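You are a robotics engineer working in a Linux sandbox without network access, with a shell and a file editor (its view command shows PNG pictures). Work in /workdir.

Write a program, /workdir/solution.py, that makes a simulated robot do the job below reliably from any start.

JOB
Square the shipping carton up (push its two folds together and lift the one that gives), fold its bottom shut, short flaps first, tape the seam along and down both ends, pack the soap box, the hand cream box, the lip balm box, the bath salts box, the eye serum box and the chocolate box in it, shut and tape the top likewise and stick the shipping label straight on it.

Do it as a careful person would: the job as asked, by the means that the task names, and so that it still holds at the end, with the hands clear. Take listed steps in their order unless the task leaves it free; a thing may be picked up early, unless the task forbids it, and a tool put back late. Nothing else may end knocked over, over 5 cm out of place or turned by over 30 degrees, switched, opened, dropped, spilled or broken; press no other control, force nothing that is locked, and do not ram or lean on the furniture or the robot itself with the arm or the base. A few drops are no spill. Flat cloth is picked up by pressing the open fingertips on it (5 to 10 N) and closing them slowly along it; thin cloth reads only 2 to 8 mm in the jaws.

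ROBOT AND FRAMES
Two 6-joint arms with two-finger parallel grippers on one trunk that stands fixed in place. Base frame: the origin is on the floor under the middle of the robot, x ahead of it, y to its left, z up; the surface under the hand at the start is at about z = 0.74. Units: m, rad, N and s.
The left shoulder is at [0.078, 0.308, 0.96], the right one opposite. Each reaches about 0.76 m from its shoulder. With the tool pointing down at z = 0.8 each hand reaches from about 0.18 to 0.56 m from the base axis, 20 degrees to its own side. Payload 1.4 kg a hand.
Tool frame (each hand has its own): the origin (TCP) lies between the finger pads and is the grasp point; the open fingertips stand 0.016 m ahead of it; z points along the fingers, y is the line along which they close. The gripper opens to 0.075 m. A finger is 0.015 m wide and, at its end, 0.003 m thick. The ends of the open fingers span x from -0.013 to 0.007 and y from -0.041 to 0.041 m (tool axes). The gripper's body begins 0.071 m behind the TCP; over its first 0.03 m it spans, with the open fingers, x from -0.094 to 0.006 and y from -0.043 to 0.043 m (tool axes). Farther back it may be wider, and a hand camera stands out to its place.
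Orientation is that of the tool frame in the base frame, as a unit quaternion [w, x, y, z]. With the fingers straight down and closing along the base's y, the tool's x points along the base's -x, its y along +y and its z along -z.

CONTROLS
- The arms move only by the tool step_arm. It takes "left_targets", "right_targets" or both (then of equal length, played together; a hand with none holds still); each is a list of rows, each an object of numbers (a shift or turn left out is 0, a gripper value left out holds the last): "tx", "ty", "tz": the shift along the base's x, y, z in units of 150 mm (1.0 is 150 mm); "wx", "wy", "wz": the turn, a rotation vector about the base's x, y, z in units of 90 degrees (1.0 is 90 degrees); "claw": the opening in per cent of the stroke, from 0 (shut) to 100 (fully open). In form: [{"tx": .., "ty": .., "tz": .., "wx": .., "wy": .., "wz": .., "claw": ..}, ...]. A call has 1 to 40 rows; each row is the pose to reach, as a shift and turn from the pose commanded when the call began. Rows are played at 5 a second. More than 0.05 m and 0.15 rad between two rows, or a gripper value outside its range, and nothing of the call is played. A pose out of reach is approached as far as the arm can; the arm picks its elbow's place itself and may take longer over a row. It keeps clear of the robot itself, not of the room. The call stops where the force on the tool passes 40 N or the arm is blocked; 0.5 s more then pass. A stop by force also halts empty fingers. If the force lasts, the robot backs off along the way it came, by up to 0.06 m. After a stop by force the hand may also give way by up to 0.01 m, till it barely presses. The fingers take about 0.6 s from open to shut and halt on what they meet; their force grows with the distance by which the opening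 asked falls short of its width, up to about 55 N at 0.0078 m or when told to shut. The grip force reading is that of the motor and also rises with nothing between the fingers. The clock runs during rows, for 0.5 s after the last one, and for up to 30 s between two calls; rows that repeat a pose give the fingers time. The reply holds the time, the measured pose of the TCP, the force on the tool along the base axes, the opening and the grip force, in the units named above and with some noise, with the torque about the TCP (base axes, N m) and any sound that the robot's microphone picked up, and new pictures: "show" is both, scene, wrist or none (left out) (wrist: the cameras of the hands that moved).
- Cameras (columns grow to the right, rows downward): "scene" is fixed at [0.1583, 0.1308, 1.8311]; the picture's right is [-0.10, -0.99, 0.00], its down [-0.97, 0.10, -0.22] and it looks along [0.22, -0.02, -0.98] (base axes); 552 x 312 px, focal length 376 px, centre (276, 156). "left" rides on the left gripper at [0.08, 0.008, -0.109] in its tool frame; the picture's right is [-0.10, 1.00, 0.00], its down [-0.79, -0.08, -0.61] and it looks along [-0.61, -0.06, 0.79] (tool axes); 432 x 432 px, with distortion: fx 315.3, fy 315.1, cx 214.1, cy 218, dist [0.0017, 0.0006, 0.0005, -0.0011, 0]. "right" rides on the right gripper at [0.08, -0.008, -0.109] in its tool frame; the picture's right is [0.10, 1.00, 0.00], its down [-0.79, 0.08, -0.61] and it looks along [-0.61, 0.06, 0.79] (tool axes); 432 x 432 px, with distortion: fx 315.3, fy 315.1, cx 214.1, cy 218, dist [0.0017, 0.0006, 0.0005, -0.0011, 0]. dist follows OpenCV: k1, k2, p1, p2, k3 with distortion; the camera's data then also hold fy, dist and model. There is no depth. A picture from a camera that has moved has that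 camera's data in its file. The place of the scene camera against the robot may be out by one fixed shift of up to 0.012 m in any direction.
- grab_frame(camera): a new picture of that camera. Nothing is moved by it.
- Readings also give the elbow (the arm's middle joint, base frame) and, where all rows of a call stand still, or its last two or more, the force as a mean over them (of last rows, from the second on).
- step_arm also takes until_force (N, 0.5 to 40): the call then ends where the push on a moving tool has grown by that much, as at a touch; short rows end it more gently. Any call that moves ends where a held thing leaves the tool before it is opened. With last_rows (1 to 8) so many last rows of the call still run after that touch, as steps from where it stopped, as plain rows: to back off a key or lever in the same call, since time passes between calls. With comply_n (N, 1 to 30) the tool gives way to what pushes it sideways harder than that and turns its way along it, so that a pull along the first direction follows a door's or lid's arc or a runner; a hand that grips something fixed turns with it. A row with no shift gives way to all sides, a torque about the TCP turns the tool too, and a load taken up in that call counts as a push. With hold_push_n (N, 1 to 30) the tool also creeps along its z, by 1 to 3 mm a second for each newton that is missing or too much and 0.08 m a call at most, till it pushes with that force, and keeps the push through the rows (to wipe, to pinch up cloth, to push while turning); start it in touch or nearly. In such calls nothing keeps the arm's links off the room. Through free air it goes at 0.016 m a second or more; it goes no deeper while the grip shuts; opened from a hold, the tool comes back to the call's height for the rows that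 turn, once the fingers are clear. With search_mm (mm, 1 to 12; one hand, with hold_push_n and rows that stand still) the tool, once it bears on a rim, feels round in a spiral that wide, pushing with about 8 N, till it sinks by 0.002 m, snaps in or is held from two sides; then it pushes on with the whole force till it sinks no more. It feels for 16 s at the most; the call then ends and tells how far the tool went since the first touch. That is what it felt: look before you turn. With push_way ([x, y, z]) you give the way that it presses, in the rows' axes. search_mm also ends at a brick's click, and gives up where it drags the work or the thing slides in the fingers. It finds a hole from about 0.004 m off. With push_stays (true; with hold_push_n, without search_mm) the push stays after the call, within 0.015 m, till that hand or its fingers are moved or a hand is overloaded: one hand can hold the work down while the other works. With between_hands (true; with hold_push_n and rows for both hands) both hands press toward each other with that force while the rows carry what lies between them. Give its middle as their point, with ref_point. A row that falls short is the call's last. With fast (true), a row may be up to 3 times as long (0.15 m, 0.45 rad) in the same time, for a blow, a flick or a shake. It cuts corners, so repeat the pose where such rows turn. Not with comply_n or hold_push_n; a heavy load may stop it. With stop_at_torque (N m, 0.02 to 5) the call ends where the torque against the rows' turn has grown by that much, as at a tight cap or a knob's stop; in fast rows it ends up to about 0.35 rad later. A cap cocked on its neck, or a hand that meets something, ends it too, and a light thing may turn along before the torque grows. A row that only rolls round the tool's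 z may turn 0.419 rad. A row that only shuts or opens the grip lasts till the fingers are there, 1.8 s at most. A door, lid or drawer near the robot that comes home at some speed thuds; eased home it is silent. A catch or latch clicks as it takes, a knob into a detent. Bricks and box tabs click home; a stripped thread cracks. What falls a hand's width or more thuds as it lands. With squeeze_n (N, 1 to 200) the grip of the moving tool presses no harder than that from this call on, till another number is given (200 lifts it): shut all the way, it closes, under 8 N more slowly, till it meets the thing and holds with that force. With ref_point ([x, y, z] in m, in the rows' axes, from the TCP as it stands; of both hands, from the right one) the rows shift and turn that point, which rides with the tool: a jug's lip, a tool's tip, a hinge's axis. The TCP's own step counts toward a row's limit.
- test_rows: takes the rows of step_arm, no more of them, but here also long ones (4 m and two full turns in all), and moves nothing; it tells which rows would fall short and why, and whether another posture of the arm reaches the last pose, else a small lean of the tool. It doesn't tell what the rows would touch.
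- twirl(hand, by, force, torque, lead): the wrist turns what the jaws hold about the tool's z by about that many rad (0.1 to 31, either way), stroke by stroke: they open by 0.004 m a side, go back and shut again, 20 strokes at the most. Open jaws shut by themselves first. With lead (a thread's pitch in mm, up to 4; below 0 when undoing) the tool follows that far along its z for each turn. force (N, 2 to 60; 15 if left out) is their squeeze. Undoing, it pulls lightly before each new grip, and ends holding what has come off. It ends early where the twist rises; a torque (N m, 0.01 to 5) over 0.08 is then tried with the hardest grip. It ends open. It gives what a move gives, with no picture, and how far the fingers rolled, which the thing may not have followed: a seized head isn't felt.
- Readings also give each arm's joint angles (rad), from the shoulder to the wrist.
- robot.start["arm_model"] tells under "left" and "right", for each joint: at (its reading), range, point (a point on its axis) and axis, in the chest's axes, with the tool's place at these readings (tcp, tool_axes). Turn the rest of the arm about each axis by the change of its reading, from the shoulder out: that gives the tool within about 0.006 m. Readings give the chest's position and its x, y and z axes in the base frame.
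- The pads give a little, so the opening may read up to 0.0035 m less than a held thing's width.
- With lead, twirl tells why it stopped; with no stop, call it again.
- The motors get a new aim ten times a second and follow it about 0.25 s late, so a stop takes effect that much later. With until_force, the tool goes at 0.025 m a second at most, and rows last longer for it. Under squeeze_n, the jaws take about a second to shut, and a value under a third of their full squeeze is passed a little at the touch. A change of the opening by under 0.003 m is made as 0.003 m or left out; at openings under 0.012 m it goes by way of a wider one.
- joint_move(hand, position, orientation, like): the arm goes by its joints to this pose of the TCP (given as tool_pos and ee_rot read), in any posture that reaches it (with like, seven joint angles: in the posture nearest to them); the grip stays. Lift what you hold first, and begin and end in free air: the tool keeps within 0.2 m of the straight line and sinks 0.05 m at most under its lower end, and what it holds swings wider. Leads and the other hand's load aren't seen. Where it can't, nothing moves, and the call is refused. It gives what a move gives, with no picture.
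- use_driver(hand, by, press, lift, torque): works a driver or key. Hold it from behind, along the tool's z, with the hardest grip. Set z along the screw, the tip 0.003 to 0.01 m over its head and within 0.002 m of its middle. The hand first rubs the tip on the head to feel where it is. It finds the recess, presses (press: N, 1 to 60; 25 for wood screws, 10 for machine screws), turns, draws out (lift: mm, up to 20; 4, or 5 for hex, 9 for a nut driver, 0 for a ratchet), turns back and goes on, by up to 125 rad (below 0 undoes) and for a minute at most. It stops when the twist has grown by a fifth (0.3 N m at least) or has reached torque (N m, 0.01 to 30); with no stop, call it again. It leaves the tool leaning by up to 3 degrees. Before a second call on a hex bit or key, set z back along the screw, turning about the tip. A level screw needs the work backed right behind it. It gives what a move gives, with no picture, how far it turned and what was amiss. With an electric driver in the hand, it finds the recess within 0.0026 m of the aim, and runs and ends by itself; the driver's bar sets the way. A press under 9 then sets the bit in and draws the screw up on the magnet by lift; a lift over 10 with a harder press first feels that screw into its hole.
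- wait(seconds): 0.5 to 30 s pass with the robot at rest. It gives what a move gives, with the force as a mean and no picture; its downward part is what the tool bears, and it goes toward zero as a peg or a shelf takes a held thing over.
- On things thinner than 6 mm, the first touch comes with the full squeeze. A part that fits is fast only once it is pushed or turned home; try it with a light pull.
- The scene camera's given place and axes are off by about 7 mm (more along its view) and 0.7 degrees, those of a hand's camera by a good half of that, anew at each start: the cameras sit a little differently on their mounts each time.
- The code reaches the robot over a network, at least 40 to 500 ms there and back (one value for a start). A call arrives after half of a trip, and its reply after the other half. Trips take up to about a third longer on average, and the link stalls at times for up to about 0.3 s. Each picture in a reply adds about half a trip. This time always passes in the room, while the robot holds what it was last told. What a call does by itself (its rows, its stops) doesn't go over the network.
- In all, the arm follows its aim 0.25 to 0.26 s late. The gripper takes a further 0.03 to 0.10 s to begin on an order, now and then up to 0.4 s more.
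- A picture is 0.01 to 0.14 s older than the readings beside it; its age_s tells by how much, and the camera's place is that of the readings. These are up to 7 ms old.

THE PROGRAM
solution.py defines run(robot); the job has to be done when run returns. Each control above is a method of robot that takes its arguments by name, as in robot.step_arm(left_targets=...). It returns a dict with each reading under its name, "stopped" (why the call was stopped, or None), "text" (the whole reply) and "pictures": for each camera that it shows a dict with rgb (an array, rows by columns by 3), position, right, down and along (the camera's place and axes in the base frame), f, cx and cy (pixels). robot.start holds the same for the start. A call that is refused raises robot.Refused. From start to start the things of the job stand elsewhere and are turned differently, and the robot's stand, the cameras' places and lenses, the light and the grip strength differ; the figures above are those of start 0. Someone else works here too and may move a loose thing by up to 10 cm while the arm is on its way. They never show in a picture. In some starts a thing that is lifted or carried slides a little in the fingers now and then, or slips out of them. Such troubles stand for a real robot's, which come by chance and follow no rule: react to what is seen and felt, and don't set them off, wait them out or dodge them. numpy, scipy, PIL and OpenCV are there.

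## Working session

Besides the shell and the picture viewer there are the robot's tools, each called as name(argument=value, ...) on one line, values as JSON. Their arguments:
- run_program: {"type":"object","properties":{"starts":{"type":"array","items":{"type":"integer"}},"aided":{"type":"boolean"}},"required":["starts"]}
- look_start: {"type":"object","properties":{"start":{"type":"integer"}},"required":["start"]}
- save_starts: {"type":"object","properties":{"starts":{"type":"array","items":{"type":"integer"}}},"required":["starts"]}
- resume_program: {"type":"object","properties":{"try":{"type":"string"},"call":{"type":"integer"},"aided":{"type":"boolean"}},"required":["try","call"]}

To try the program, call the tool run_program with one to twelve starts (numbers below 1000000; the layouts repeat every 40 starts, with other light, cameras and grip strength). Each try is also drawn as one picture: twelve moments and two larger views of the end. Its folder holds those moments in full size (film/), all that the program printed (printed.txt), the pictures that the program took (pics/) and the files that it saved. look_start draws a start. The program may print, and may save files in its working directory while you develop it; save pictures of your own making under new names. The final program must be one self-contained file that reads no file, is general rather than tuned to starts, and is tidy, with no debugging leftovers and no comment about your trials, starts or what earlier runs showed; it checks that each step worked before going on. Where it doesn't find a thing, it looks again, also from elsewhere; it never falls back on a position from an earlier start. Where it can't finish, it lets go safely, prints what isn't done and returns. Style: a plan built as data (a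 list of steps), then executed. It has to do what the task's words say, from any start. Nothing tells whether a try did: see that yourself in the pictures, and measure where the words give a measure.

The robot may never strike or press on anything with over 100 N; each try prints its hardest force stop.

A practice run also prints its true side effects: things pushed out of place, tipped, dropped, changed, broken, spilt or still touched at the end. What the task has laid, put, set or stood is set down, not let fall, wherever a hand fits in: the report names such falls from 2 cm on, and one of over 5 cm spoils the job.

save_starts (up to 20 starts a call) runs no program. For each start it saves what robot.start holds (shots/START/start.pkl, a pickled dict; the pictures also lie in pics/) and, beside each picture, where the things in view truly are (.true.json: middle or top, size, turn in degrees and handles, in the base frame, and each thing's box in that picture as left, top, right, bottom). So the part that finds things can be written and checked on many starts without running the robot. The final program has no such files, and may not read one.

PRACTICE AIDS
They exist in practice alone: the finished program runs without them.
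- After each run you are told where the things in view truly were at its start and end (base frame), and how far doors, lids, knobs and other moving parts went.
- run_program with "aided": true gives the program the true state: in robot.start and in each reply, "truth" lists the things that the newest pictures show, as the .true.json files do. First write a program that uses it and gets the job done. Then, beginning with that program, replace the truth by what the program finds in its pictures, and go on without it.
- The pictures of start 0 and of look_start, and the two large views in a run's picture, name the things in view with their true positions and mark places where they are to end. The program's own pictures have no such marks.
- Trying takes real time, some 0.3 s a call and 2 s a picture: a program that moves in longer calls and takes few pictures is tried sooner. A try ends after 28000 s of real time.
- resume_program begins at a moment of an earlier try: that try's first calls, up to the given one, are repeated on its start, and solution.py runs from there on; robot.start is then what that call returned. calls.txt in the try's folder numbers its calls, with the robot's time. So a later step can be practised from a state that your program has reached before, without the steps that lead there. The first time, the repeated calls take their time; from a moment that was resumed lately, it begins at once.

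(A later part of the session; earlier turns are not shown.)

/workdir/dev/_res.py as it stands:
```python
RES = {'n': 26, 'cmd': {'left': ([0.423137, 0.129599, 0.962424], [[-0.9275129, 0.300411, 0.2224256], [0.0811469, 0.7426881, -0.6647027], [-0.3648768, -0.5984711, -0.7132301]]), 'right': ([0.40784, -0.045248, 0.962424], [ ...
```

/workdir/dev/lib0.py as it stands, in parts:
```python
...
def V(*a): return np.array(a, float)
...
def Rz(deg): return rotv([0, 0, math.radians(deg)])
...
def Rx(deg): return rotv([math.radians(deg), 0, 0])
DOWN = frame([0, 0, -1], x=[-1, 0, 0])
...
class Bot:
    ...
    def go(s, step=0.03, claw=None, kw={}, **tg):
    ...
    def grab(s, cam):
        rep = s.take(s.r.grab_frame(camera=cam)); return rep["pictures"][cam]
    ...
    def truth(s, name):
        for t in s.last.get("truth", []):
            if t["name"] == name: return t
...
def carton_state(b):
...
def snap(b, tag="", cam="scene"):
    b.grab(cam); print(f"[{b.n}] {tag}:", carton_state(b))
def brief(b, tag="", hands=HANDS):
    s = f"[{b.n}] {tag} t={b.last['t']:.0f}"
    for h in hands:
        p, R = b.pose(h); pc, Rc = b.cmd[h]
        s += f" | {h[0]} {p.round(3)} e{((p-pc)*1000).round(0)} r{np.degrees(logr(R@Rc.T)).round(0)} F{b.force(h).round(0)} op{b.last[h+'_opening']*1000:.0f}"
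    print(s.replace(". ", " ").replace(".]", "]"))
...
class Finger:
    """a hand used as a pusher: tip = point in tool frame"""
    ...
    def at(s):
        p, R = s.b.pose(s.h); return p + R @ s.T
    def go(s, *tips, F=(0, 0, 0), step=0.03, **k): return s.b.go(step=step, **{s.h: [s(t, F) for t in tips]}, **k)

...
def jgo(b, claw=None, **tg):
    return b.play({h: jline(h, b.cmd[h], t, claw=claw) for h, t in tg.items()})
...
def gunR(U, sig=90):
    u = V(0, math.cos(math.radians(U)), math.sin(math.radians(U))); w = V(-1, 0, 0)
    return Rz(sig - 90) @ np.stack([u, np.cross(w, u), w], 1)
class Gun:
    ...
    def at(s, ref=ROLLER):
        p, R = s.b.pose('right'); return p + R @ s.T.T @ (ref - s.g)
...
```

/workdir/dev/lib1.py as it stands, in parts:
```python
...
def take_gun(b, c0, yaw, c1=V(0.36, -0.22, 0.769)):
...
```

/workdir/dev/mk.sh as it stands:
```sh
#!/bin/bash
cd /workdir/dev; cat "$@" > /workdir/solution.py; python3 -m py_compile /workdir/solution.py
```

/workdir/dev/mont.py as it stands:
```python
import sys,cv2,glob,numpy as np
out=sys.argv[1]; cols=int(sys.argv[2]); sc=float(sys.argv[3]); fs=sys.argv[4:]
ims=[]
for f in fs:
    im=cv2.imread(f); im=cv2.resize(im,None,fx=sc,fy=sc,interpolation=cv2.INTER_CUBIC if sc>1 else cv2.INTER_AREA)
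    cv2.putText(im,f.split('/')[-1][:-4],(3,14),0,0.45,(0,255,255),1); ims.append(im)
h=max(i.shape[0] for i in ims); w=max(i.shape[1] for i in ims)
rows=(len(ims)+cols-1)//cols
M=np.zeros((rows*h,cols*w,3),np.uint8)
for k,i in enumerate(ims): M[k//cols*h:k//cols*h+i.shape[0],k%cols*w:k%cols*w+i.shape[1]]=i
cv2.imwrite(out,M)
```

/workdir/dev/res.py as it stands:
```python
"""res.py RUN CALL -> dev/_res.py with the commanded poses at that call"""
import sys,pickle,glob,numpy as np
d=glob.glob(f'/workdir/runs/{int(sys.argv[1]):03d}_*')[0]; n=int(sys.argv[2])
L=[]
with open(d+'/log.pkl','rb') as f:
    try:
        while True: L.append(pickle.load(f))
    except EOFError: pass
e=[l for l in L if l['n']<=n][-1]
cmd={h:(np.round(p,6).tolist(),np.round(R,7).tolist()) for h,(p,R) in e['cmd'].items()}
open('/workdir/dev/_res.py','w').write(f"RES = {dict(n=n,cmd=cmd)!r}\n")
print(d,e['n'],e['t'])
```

View /tmp/m.png

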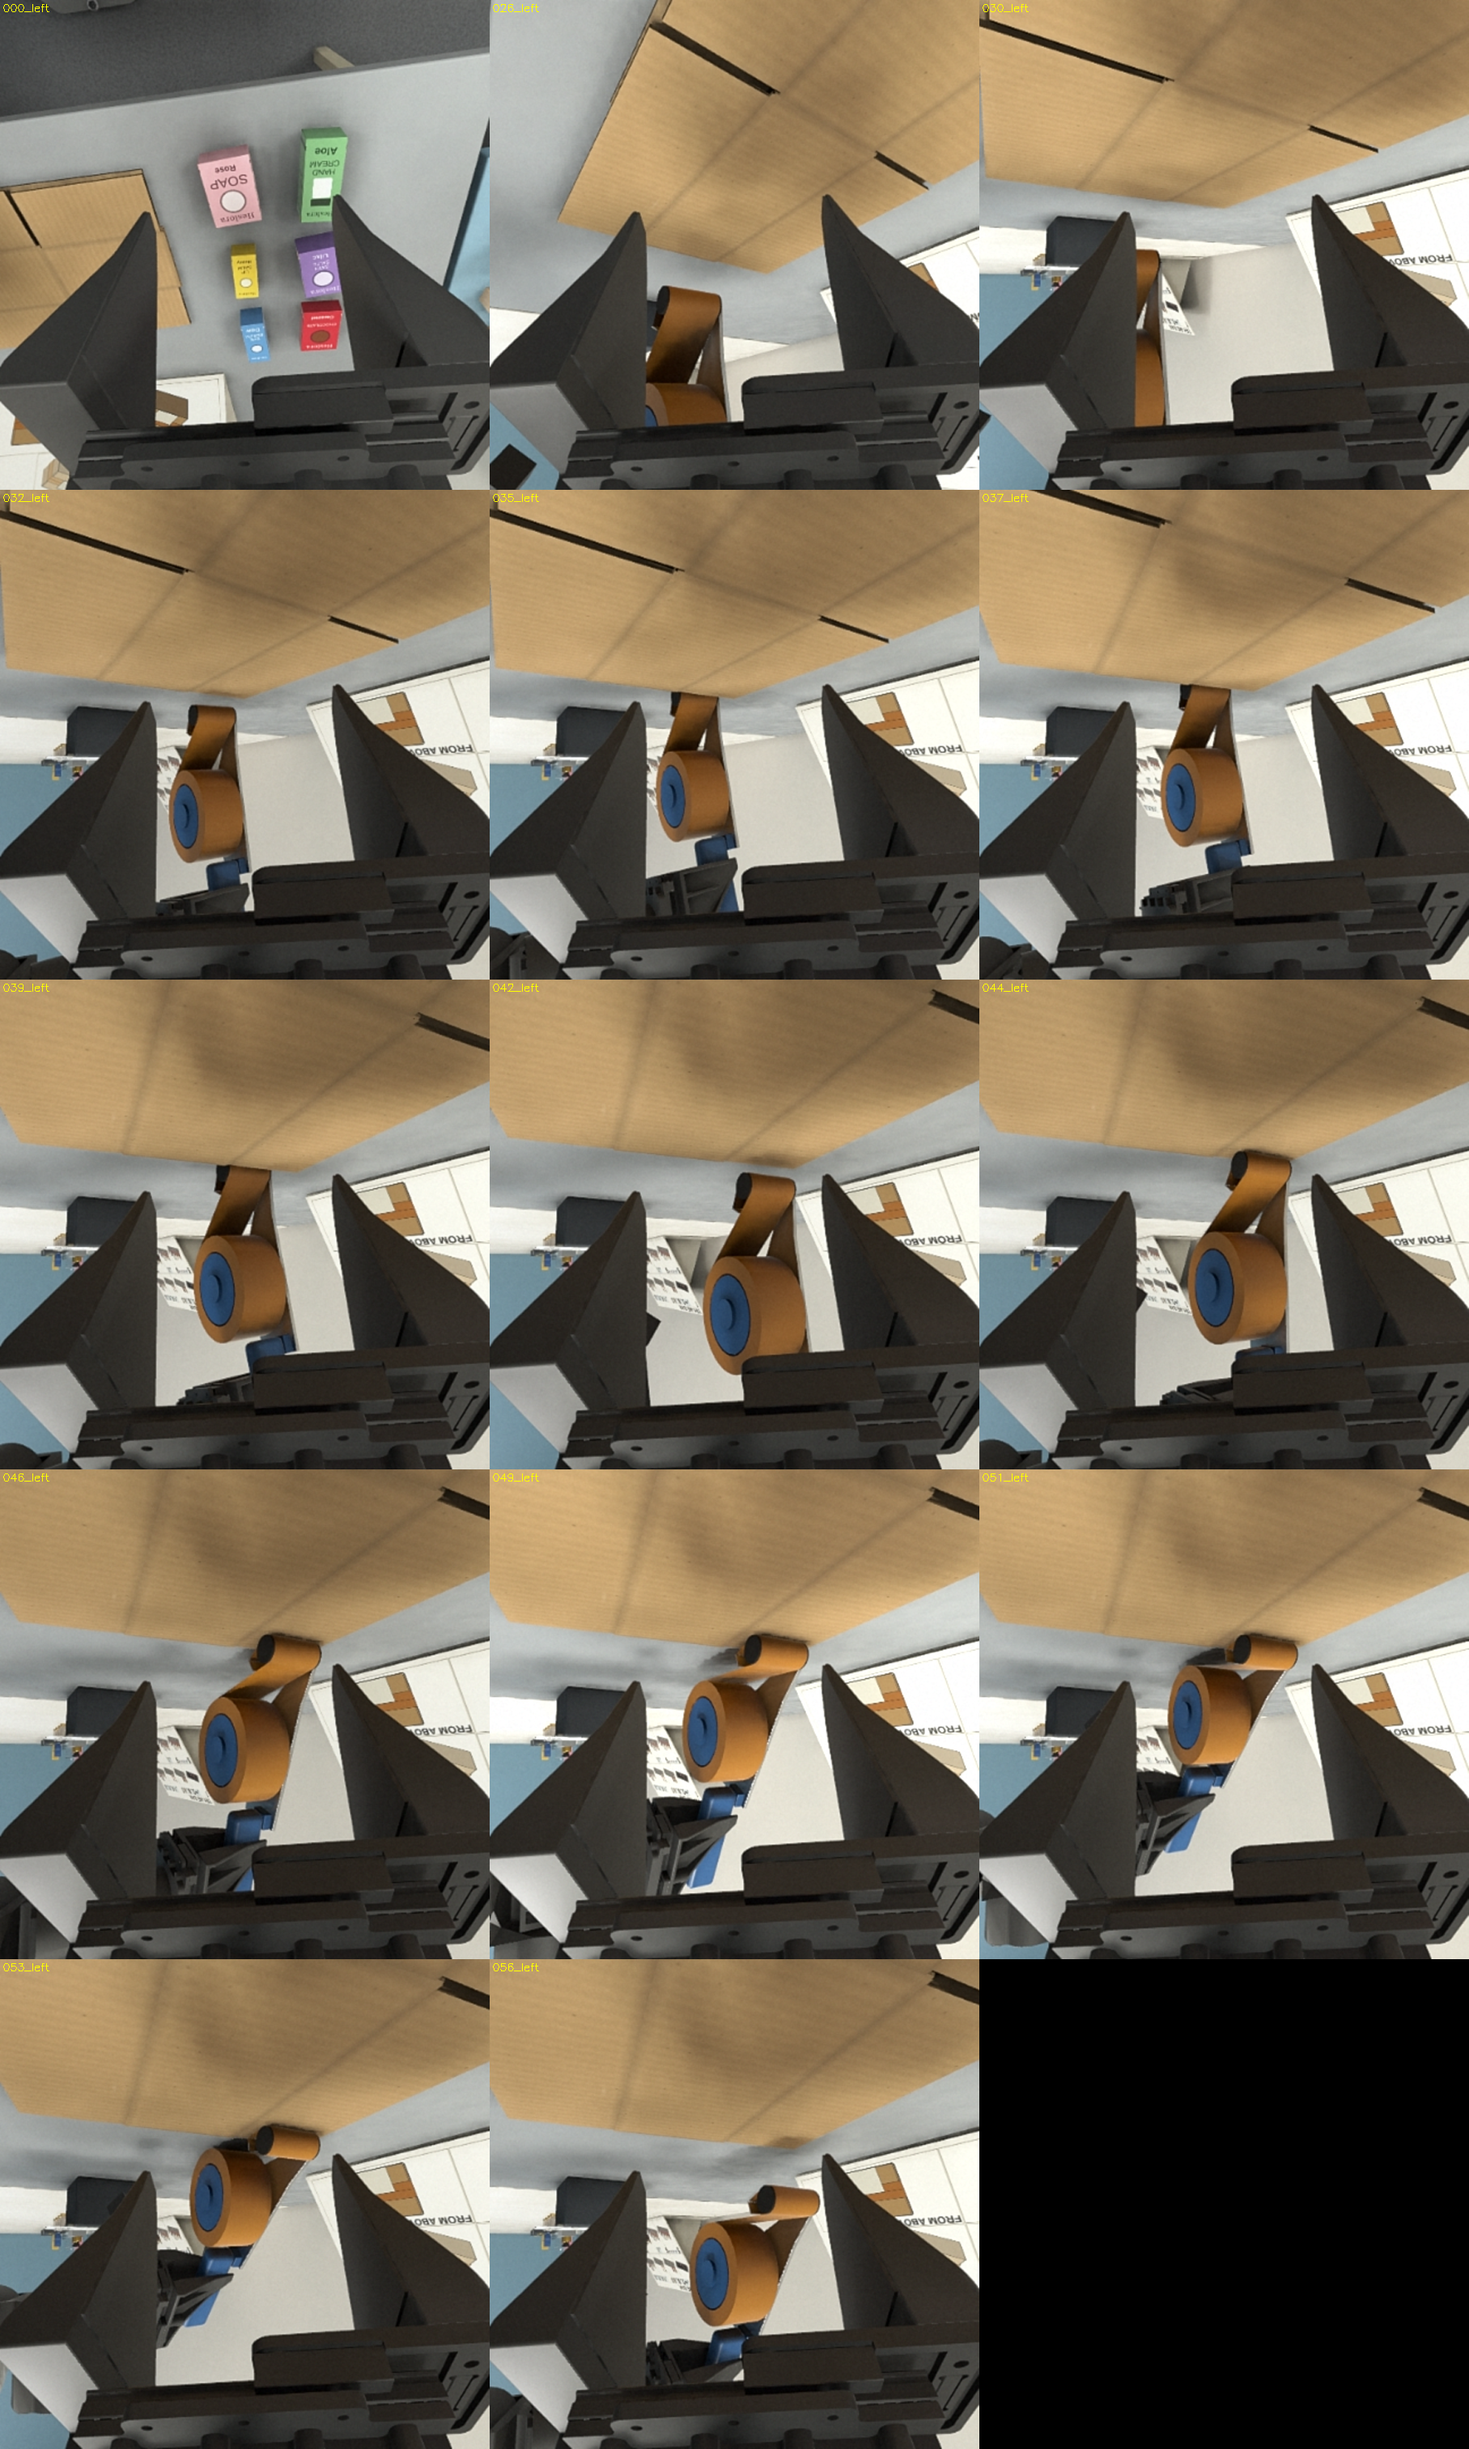

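```bash
cd /workdir/dev; cat > e19.py <<'EOF'
def run(robot):
    global OBST
    b = Bot(robot); c, yaw = V(0.449, 0.040, 0.864), 4; Y = Rz(yaw); o = V(c[0], c[1], 0.916)
    OBST = [(c, Y, V(0.079, 0.114, 0.052))]
    def look(tag): brief(b, tag); snap(b)
    b.go(right=(b.cmd['right'][0] + V(0, -0.22, 0), None))
    gun = take_gun(b, V(0.509, -0.253, 0.769), 5)
    L = Finger(b, 'left', Y @ Rx(-35) @ Rz(-90) @ DOWN)
    jgo(b, left=L(o + Y @ V(0, 0.14, 0.06)), claw=100)
    L.go(o + Y @ V(0, 0.05, 0.055)); b.grab('left')
    b.go(left=L(o + Y @ V(0, 0.05, 0.03), (0, 0, -3)), step=0.01)
    b.go(left=L(o + Y @ V(0, 0.05, 0.01), (0, 0, -14)), step=0.015, claw=75)
    b.go(left=L(o + Y @ V(0, 0.05, 0.0), (0, 0, -18)), step=0.01, claw=55); look('held'); b.grab('left')
EOF
python3 res.py 45 40; ./mk.sh _res.py lib0.py lib1.py e19.py;  python3 dry.py 45 40 -q -c
```

```text
/workdir/runs/045_start13 39 94.2
  call 8 rows r: tip 67@0 body 82@0 hands 223@0
  call 10 rows r: tip 113@1 body 109@0 hands 362@0
  call 5 rows r: tip 38@4 body 61@4 hands 386@0
  call 4 rows r: tip 8@3 body 31@3 hands 395@0
  call 4 rows r: tip 8@0 body 31@0 hands 400@0
  call 16 rows r: tip 17@0 body 22@15 hands 361@15
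  call 8 rows r: tip 8@7 body 8@7 hands 362@0
  call 4 rows r: tip 8@0 body 8@0 hands 372@0
  call 4 rows r: tip 38@0 body 12@0 hands 360@3
None
  call 27 rows r: tip 60@13 body 57@13 hands 336@20
  call 4 rows r: tip 29@3 body 24@2 hands 356@0
  call 3 rows r: tip 9@2 body 24@0 hands 367@1
  call 1 rows r: tip 9@0 body 24@0 hands 367@0
  call 4 rows r: tip 9@0 body 25@0 hands 367@0
  call 13 rows r: tip 15@0 body 29@0 hands 351@7
  call 24 rows r: tip 125@4 body 126@4 hands 326@6
  call 8 rows l: tip 46@0 body 69@0 hands 341@7
  call 4 rows l: tip 51@3 body 70@3 hands 252@3
  call 4 rows l: tip 14@3 body 33@3 hands 253@0
  call 5 rows l: tip -40@4 body -18@4 hands 261@0
  call 3 rows l: tip -41@2 body -33@2 hands 284@0
dry: t 142 worst margin {'left': np.float64(0.28), 'right': np.float64(0.22)}
```

resume_program(try="045_start13", call=40, aided=true)

```text
start 13: the program ran to its end; ended at 141 s after 25 calls; force stops 0; side effects: order box back bottom is still touched; order box front bottom is still touched; order gun is still touched; picture: runs/046_start13/film.png
truly, at the start (base frame, m): shipping carton middle [0.485, 0.11, 0.742], turned -90.0 degrees; soap box middle [0.39, 0.31, 0.754], turned -86.0 degrees; shipping carton inside top [0.443, 0.11, 0.818], turned -90.0 degrees; hand cream box middle [0.39, 0.405, 0.755], turned -95.0 degrees; lip balm box middle [0.512, 0.31, 0.752], turned -93.0 degrees; bath salts box middle [0.512, 0.405, 0.756], turned -84.0 degrees; eye serum box middle [0.634, 0.31, 0.756], turned -88.0 degrees; chocolate box middle [0.634, 0.405, 0.751], turned -94.0 degrees; shipping label middle [0.47, -0.41, 0.815], turned -90.0 degrees; shipping carton back bottom flap middle [0.399, -0.04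, 0.751], turned to 0.0 degrees (shut 90.0, open 0.0); shipping carton front bottom flap middle [0.399, 0.11, 0.742], turned to 0.0 degrees (shut 90.0, open 0.0); shipping carton left bottom flap middle [0.403, 0.145, 0.748], turned to 0.0 degrees (shut 90.0, open 0.0); shipping carton back wall middle [0.485, -0.04, 0.751], turned to 178.0 degrees (shut 90.0, open 0.0); shipping carton left wall middle [0.485, 0.145, 0.748], turned to 2.0 degrees (shut 90.0, open 0.0); shipping carton back top flap middle [0.571, -0.04, 0.751], turned to 0.0 degrees (shut 90.0, open 0.0); shipping carton front top flap middle [0.571, 0.11, 0.742], turned to 0.0 degrees (shut 90.0, open 0.0)
truly, at the end (base frame, m): shipping carton middle [0.371, 0.037, 0.864], turned -86.0 degrees; soap box middle [0.39, 0.31, 0.754], turned -86.0 degrees; shipping carton inside top [0.447, 0.042, 0.906], turned -86.0 degrees; hand cream box middle [0.39, 0.405, 0.755], turned -95.0 degrees; lip balm box middle [0.512, 0.31, 0.752], turned -93.0 degrees; eye serum box middle [0.634, 0.31, 0.756], turned -88.0 degrees; chocolate box middle [0.634, 0.405, 0.751], turned -94.0 degrees; shipping label middle [0.47, -0.41, 0.815], turned -90.0 degrees; shipping carton left bottom flap middle [0.441, 0.113, 0.908], turned to 90.0 degrees (shut 90.0, open 0.0); shipping carton front bottom flap middle [0.409, 0.039, 0.912], turned to 90.3 degrees (shut 90.0, open 0.0); shipping carton back bottom flap middle [0.486, 0.04, 0.912], turned to 90.3 degrees (shut 90.0, open 0.0); shipping carton left wall middle [0.439, 0.151, 0.864], turned to 88.0 degrees (shut 90.0, open 0.0); blue tape gun middle [0.443, -0.257, 1.018], turned -104.0 degrees; shipping carton back wall middle [0.524, 0.043, 0.864], turned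 to 92.0 degrees (shut 90.0, open 0.0); shipping carton right bottom flap middle [0.454, -0.034, 0.908], turned to 90.0 degrees (shut 90.0, open 0.0); shipping carton right wall middle [0.456, -0.072, 0.864], turned to 88.0 degrees (shut 90.0, open 0.0)
truly, parts that move: shipping carton back bottom flap turns from 90 (shut) to 0 (open) degrees: 0 at the start, -1.2 to 90.3 on the way, 90.3 at the end; shipping carton front bottom flap turns from 90 (shut) to 0 (open) degrees: 0 at the start, 0 to 90.3 on the way, 90.3 at the end; shipping carton left bottom flap turns from 90 (shut) to 0 (open) degrees: 0 at the start, 0 to 90 on the way, 90 at the end; shipping carton back wall turns from 90 (shut) to 0 (open) degrees: 178 at the start, 90.5 to 178 on the way, 92 at the end; shipping carton left wall turns from 90 (shut) to 0 (open) degrees: 2 at the start, 2 to 89.5 on the way, 88 at the end; shipping carton back top flap turns from 90 (shut) to 0 (open) degrees: 0 at the start, 0 to 0 on the way, 0 at the end; shipping carton front top flap turns from 90 (shut) to 0 (open) degrees: 0 at the start, -1 to 1.4 on the way, -0.1 at the end; shipping carton right bottom flap turns from 90 (shut) to 0 (open) degrees: 84.9 at the start, 84.9 to 90 on the way, 90 at the end
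[45] grip t=104 | r [ 0.435 -0.28   0.767] e[-1 -2  2] r[ 0 -0 -0] F[-1 -0  1] op22
{'name': 'blue tape gun', 'centre': [0.363, -0.213, 0.769], 'size': [0.307, 0.125, 0.058], 'yaw': -37.0, 'tilt': 0, 'foot_top_z': [0.74, 0.798], 'handles': [[0.278, -0.17, 0.769]]}
[55] grip t=124 | r [ 0.304 -0.191  0.764] e[ 2 -0 -0] r[ 0 -0 -0] F[-1 -0  1] op22
[57] up t=133 | r [ 0.445 -0.23   1.088] e[ -1   4 -39] r[-2  7  1] F[ 3  1 -4] op22
[63] held t=140 | l [0.442 0.104 0.929] e[ 34 -28  60] r[ -9 -11  -1] F[-2  0 19] op42 | r [ 0.445 -0.231  1.088] e[ -1   4 -39] r[-2  7  1] F[ 1  1 -4] op22
[64] : C[0.371, 0.037, 0.864] yaw -86.0 tilt 90 Bb=90.3 Bw=92 Fb=90.3 Lb=90 Lw=88 Rb=90 Rw=88
```

```bash
cd /workdir/dev; tail -3 ../runs/046_start13/calls.txt; cat > e20.py <<'EOF'
def run(robot):
    b = Bot(robot); c, yaw = V(0.447, 0.042, 0.864), 4; Y = Rz(yaw); o = V(c[0], c[1], 0.916)
    gun = Gun(b, Rz(180) @ DOWN)
    def G(y, z, U, fy=0, fz=0): return gun(o + Y @ V(0, y, z), gunR(U, 90 + yaw), F=Y @ V(0, fy, fz), wt=4.6)
    def st(tag, *ps, step=0.01):
        b.go(right=list(ps), step=step); brief(b, tag, ['right']); b.grab('left'); print('   roller', (Y.T @ (gun.at() - o)).round(3), carton_state(b))
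    st('near', G(-0.15, -0.04, -80), step=0.02)
    st('press', G(-0.126, -0.04, -80), G(-0.126, -0.04, -80, 5), step=0.006)
    st('up', G(-0.126, 0.0, -80, 4))
    st('edge', G(-0.122, 0.01, -85, 3, -3), G(-0.11, 0.0125, -90, 2, -8))
    st('top', G(-0.06, 0.0125, -95, 2, -9)); b.grab('scene')
    st('top', G(-0.02, 0.0125, -95, 2, -9)); b.grab('scene')
EOF
python3 res.py 46 65; ./mk.sh _res.py lib0.py lib1.py e20.py;  python3 dry.py 46 65 -q -c
```

```text
63 140.4 s step_arm
64 140.5 s grab_frame
65 140.6 s grab_frame
/workdir/runs/046_start13 63 140.4
  call 4 rows r: tip 355@0 body 191@0 hands 209@3
   roller [ 0.03  -0.139  0.011] C[0.371, 0.037, 0.864] yaw -86.0 tilt 90 Bb=90.3 Bw=92 Fb=90.3 Lb=90 Lw=88 Rb=90
  call 11 rows r: tip 359@4 body 197@4 hands 160@10
   roller [ 0.022 -0.057  0.043] C[0.371, 0.037, 0.864] yaw -86.0 tilt 90 Bb=90.3 Bw=92 Fb=90.3 Lb=90 Lw=88 Rb=90
  call 4 rows r: tip 372@0 body 208@0 hands 165@0
   roller [ 0.022 -0.069  0.076] C[0.371, 0.037, 0.864] yaw -86.0 tilt 90 Bb=90.3 Bw=92 Fb=90.3 Lb=90 Lw=88 Rb=90
  call 9 rows r: tip 341@8 body 180@8 hands 167@8
   roller [-0.021 -0.11  -0.017] C[0.371, 0.037, 0.864] yaw -86.0 tilt 90 Bb=90.3 Bw=92 Fb=90.3 Lb=90 Lw=88 Rb=90
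  call 7 rows r: tip 335@6 body 175@6 hands 115@6
   roller [-0.021 -0.061 -0.02 ] C[0.371, 0.037, 0.864] yaw -86.0 tilt 90 Bb=90.3 Bw=92 Fb=90.3 Lb=90 Lw=88 Rb=90
  call 5 rows r: tip 333@4 body 173@4 hands 84@4
   roller [-0.019 -0.021 -0.019] C[0.371, 0.037, 0.864] yaw -86.0 tilt 90 Bb=90.3 Bw=92 Fb=90.3 Lb=90 Lw=88 Rb=90
dry: t 153 worst margin {'left': 9, 'right': np.float64(0.57)}
```

resume_program(try="046_start13", call=65, aided=true)

```text
start 13: the program ran to its end; ended at 153 s after 14 calls; force stops 0; side effects: order box back bottom is still touched; order box front bottom is still touched; order gun is still touched; picture: runs/047_start13/film.png
truly, at the start (base frame, m): shipping carton middle [0.485, 0.11, 0.742], turned -90.0 degrees; soap box middle [0.39, 0.31, 0.754], turned -86.0 degrees; shipping carton inside top [0.443, 0.11, 0.818], turned -90.0 degrees; hand cream box middle [0.39, 0.405, 0.755], turned -95.0 degrees; lip balm box middle [0.512, 0.31, 0.752], turned -93.0 degrees; bath salts box middle [0.512, 0.405, 0.756], turned -84.0 degrees; eye serum box middle [0.634, 0.31, 0.756], turned -88.0 degrees; chocolate box middle [0.634, 0.405, 0.751], turned -94.0 degrees; shipping label middle [0.47, -0.41, 0.815], turned -90.0 degrees; shipping carton back bottom flap middle [0.399, -0.04, 0.751], turned to 0.0 degrees (shut 90.0, open 0.0); shipping carton front bottom flap middle [0.399, 0.11, 0.742], turned to 0.0 degrees (shut 90.0, open 0.0); shipping carton left bottom flap middle [0.403, 0.145, 0.748], turned to 0.0 degrees (shut 90.0, open 0.0); shipping carton back wall middle [0.485, -0.04, 0.751], turned to 178.0 degrees (shut 90.0, open 0.0); shipping carton left wall middle [0.485, 0.145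, 0.748], turned to 2.0 degrees (shut 90.0, open 0.0); shipping carton back top flap middle [0.571, -0.04, 0.751], turned to 0.0 degrees (shut 90.0, open 0.0); shipping carton front top flap middle [0.571, 0.11, 0.742], turned to 0.0 degrees (shut 90.0, open 0.0)
truly, at the end (base frame, m): shipping carton middle [0.371, 0.037, 0.864], turned -86.0 degrees; shipping carton inside top [0.447, 0.042, 0.906], turned -86.0 degrees; eye serum box middle [0.634, 0.31, 0.756], turned -88.0 degrees; chocolate box middle [0.634, 0.405, 0.751], turned -94.0 degrees; shipping label middle [0.47, -0.41, 0.815], turned -90.0 degrees; shipping carton left bottom flap middle [0.441, 0.113, 0.908], turned to 90.0 degrees (shut 90.0, open 0.0); shipping carton front bottom flap middle [0.409, 0.04, 0.912], turned to 90.3 degrees (shut 90.0, open 0.0); shipping carton back bottom flap middle [0.486, 0.04, 0.912], turned to 90.3 degrees (shut 90.0, open 0.0); shipping carton left wall middle [0.439, 0.151, 0.864], turned to 88.0 degrees (shut 90.0, open 0.0); blue tape gun middle [0.443, -0.076, 1.008], turned -114.0 degrees; shipping carton back wall middle [0.524, 0.043, 0.864], turned to 92.0 degrees (shut 90.0, open 0.0); shipping carton right bottom flap middle [0.454, -0.033, 0.908], turned to 90.0 degrees (shut 90.0, open 0.0); shipping carton front top flap middle [0.371, 0.037, 0.778], turned to 0.4 degrees (shut 90.0, open 0.0); shipping carton right wall middle [0.456, -0.072, 0.864], turned to 88.0 degrees (shut 90.0, open 0.0); shipping carton right top flap middle [0.456, -0.073, 0.782], turned to -1.2 degrees (shut 90.0, open 0.0); carton leaflet middle [0.834, 0.035, 0.873], turned -90.0 degrees
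truly, parts that move: shipping carton back bottom flap turns from 90 (shut) to 0 (open) degrees: 0 at the start, 0 to 90.3 on the way, 90.3 at the end; shipping carton front bottom flap turns from 90 (shut) to 0 (open) degrees: 0 at the start, 0 to 90.3 on the way, 90.3 at the end; shipping carton left bottom flap turns from 90 (shut) to 0 (open) degrees: 0 at the start, 0 to 90 on the way, 90 at the end; shipping carton back wall turns from 90 (shut) to 0 (open) degrees: 178 at the start, 91.9 to 178 on the way, 92 at the end; shipping carton left wall turns from 90 (shut) to 0 (open) degrees: 2 at the start, 2 to 88.1 on the way, 88 at the end; shipping carton back top flap turns from 90 (shut) to 0 (open) degrees: 0 at the start, 0 to 0 on the way, 0 at the end; shipping carton front top flap turns from 90 (shut) to 0 (open) degrees: 0 at the start, 0 to 0.5 on the way, 0.4 at the end; shipping carton right bottom flap turns from 90 (shut) to 0 (open) degrees: 88.6 at the start, 88.6 to 90 on the way, 90 at the end
[66] near t=142 | r [ 0.465 -0.174  1.073] e[ -3  -1 -41] r[-3  7  0] F[-2 -2 -5] op22
   roller [ 0.001 -0.148 -0.035] C[0.371, 0.037, 0.864] yaw -86.0 tilt 90 Bb=90.3 Bw=92 Fb=90.3 Lb=90 Lw=88 Rb=90
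[68] press t=145 | r [ 0.462 -0.14   1.077] e[  2 -20 -55] r[-9  8 -4] F[-1 -4 -5] op22
   roller [ 0.001 -0.106 -0.027] C[0.371, 0.037, 0.864] yaw -86.0 tilt 90 Bb=90.3 Bw=92 Fb=90.3 Lb=90 Lw=88 Rb=90
[70] up t=146 | r [ 0.464 -0.14   1.112] e[  4 -13 -57] r[-8  8 -3] F[-0 -3 -6] op22
   roller [ 0.002 -0.106  0.007] C[0.371, 0.037, 0.864] yaw -86.0 tilt 90 Bb=90.3 Bw=92 Fb=90.3 Lb=90 Lw=88 Rb=90
[72] edge t=149 | r [ 0.452 -0.091  1.069] e[ -5  -1 -31] r[-2  5  1] F[-0 -1 -6] op22
   roller [-0.044 -0.118 -0.046] C[0.371, 0.037, 0.864] yaw -86.0 tilt 90 Bb=90.3 Bw=92 Fb=90.3 Lb=90 Lw=88 Rb=90
[74] top t=151 | r [ 0.451 -0.045  1.064] e[ -1 -22 -34] r[-7  5 -3] F[-3 -6 -2] op22
   roller [-0.042 -0.106 -0.051] C[0.371, 0.037, 0.864] yaw -86.0 tilt 90 Bb=90.3 Bw=92 Fb=90.3 Lb=90 Lw=88 Rb=90
[77] top t=153 | r [ 0.452 -0.026  1.06 ] e[  2 -44 -40] r[-13   5  -7] F[ 0 -7 -1] op22
   roller [-0.043 -0.107 -0.051] C[0.371, 0.037, 0.864] yaw -86.0 tilt 90 Bb=90.3 Bw=92 Fb=90.3 Ft=0.4 Lb=90 Lw=88 Rb=90 Rw=88
```

```bash
cd /workdir; python3 dev/mont.py /tmp/m.png 3 1 runs/047_start13/pics/*left.png
```

```text
(no output)
```

View /tmp/m.png

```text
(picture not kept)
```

```bash
cd /workdir; python3 -c "
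from PIL import Image
import glob
f=sorted(glob.glob('runs/047_start13/film/*.png')); print(f)
W=Image.new('RGB',(1440,960))
for i,k in enumerate([1,3,5,6,8,11]): W.paste(Image.open(f[k]).crop((240,110,400,270)).resize((480,480),Image.LANCZOS),(480*(i%3),480*(i//3)))
W.save('/tmp/m2.png')"
```

```text
['runs/047_start13/film/00_94s.png', 'runs/047_start13/film/01_101s.png', 'runs/047_start13/film/02_107s.png', 'runs/047_start13/film/03_119s.png', 'runs/047_start13/film/04_127s.png', 'runs/047_start13/film/05_135s.png', 'runs/047_start13/film/06_135s.png', 'runs/047_start13/film/07_142s.png', 'runs/047_start13/film/08_151s.png', 'runs/047_start13/film/09_151s.png', 'runs/047_start13/film/10_153s.png', 'runs/047_start13/film/11_153s.png']
```

View /tmp/m2.png

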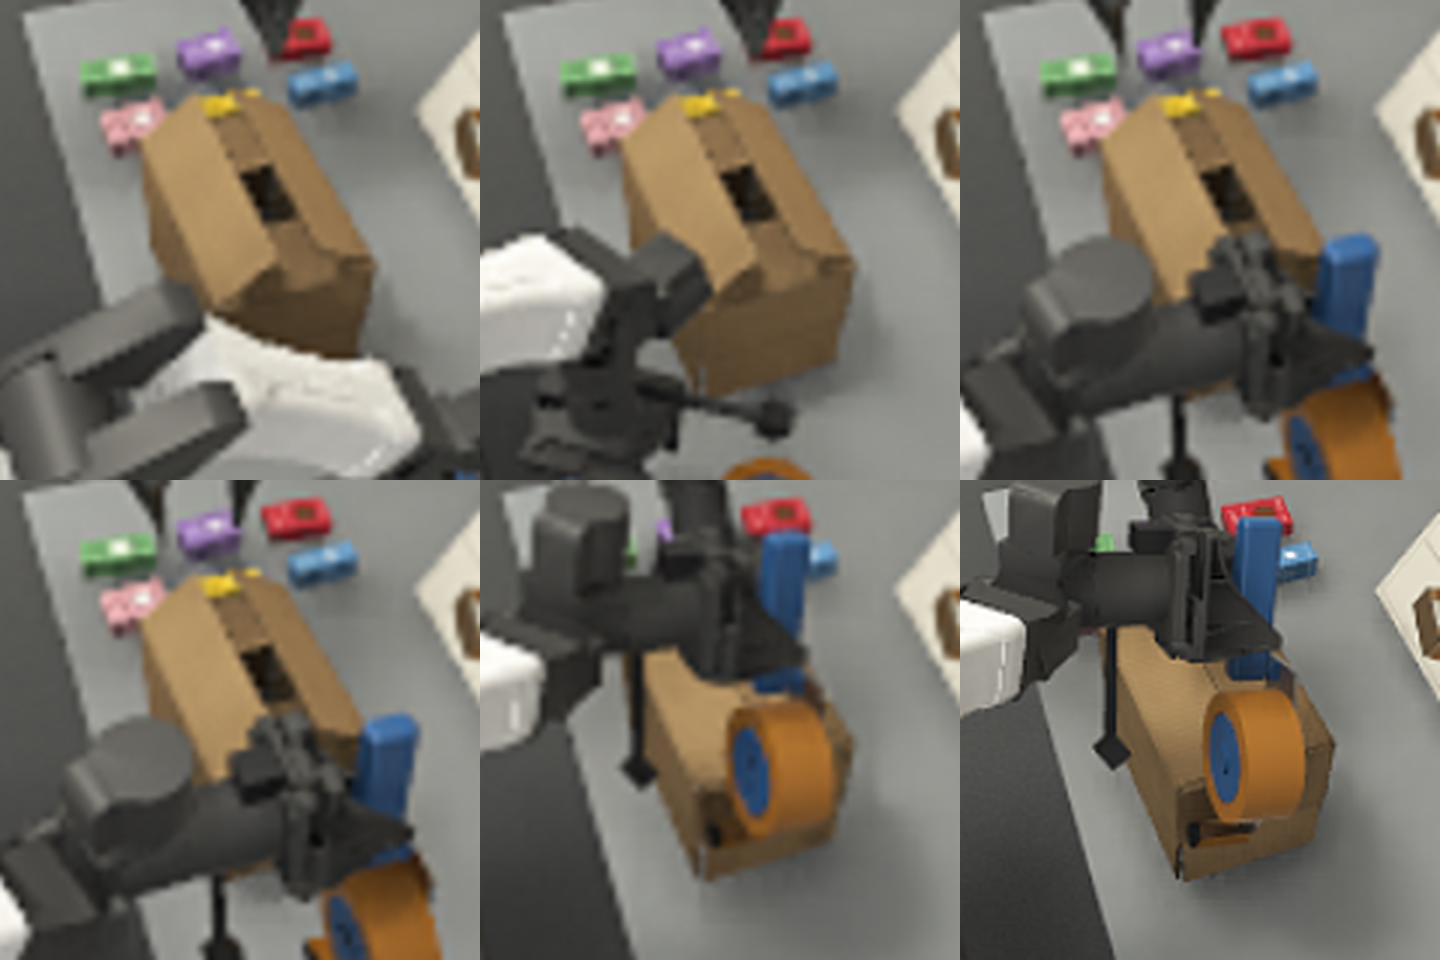

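```bash
cd /workdir/dev; cat > e20.py <<'EOF'
def run(robot):
    b = Bot(robot); c, yaw = V(0.447, 0.042, 0.864), 4; Y = Rz(yaw); o = V(c[0], c[1], 0.916)
    gun = Gun(b, Rz(180) @ DOWN)
    def G(y, z, U, fy=0, fz=0, x=0): return gun(o + Y @ V(x, y, z), gunR(U, 90 + yaw), F=Y @ V(0, fy, fz), wt=4.6)
    def st(tag, *ps, step=0.01):
        b.go(right=list(ps), step=step); brief(b, tag, ['right']); b.grab('left'); print('   roller', (Y.T @ (gun.at() - o)).round(3), b.truth('blue tape gun'))
    st('up', G(-0.126, 0.02, -80, 3))
    st('up', G(-0.12, 0.04, -85, 1))
    st('over', G(-0.09, 0.035, -90, 1))
    st('press', G(-0.085, 0.0125, -95, 1, -8, 0.01))
    st('top', G(-0.05, 0.0125, -95, 2, -9, 0.01))
    st('top', G(-0.01, 0.0125, -95, 2, -9, 0.01)); b.grab('scene')
EOF
python3 res.py 47 71; ./mk.sh _res.py lib0.py lib1.py e20.py
```

```text
/workdir/runs/047_start13 70 146.5
```

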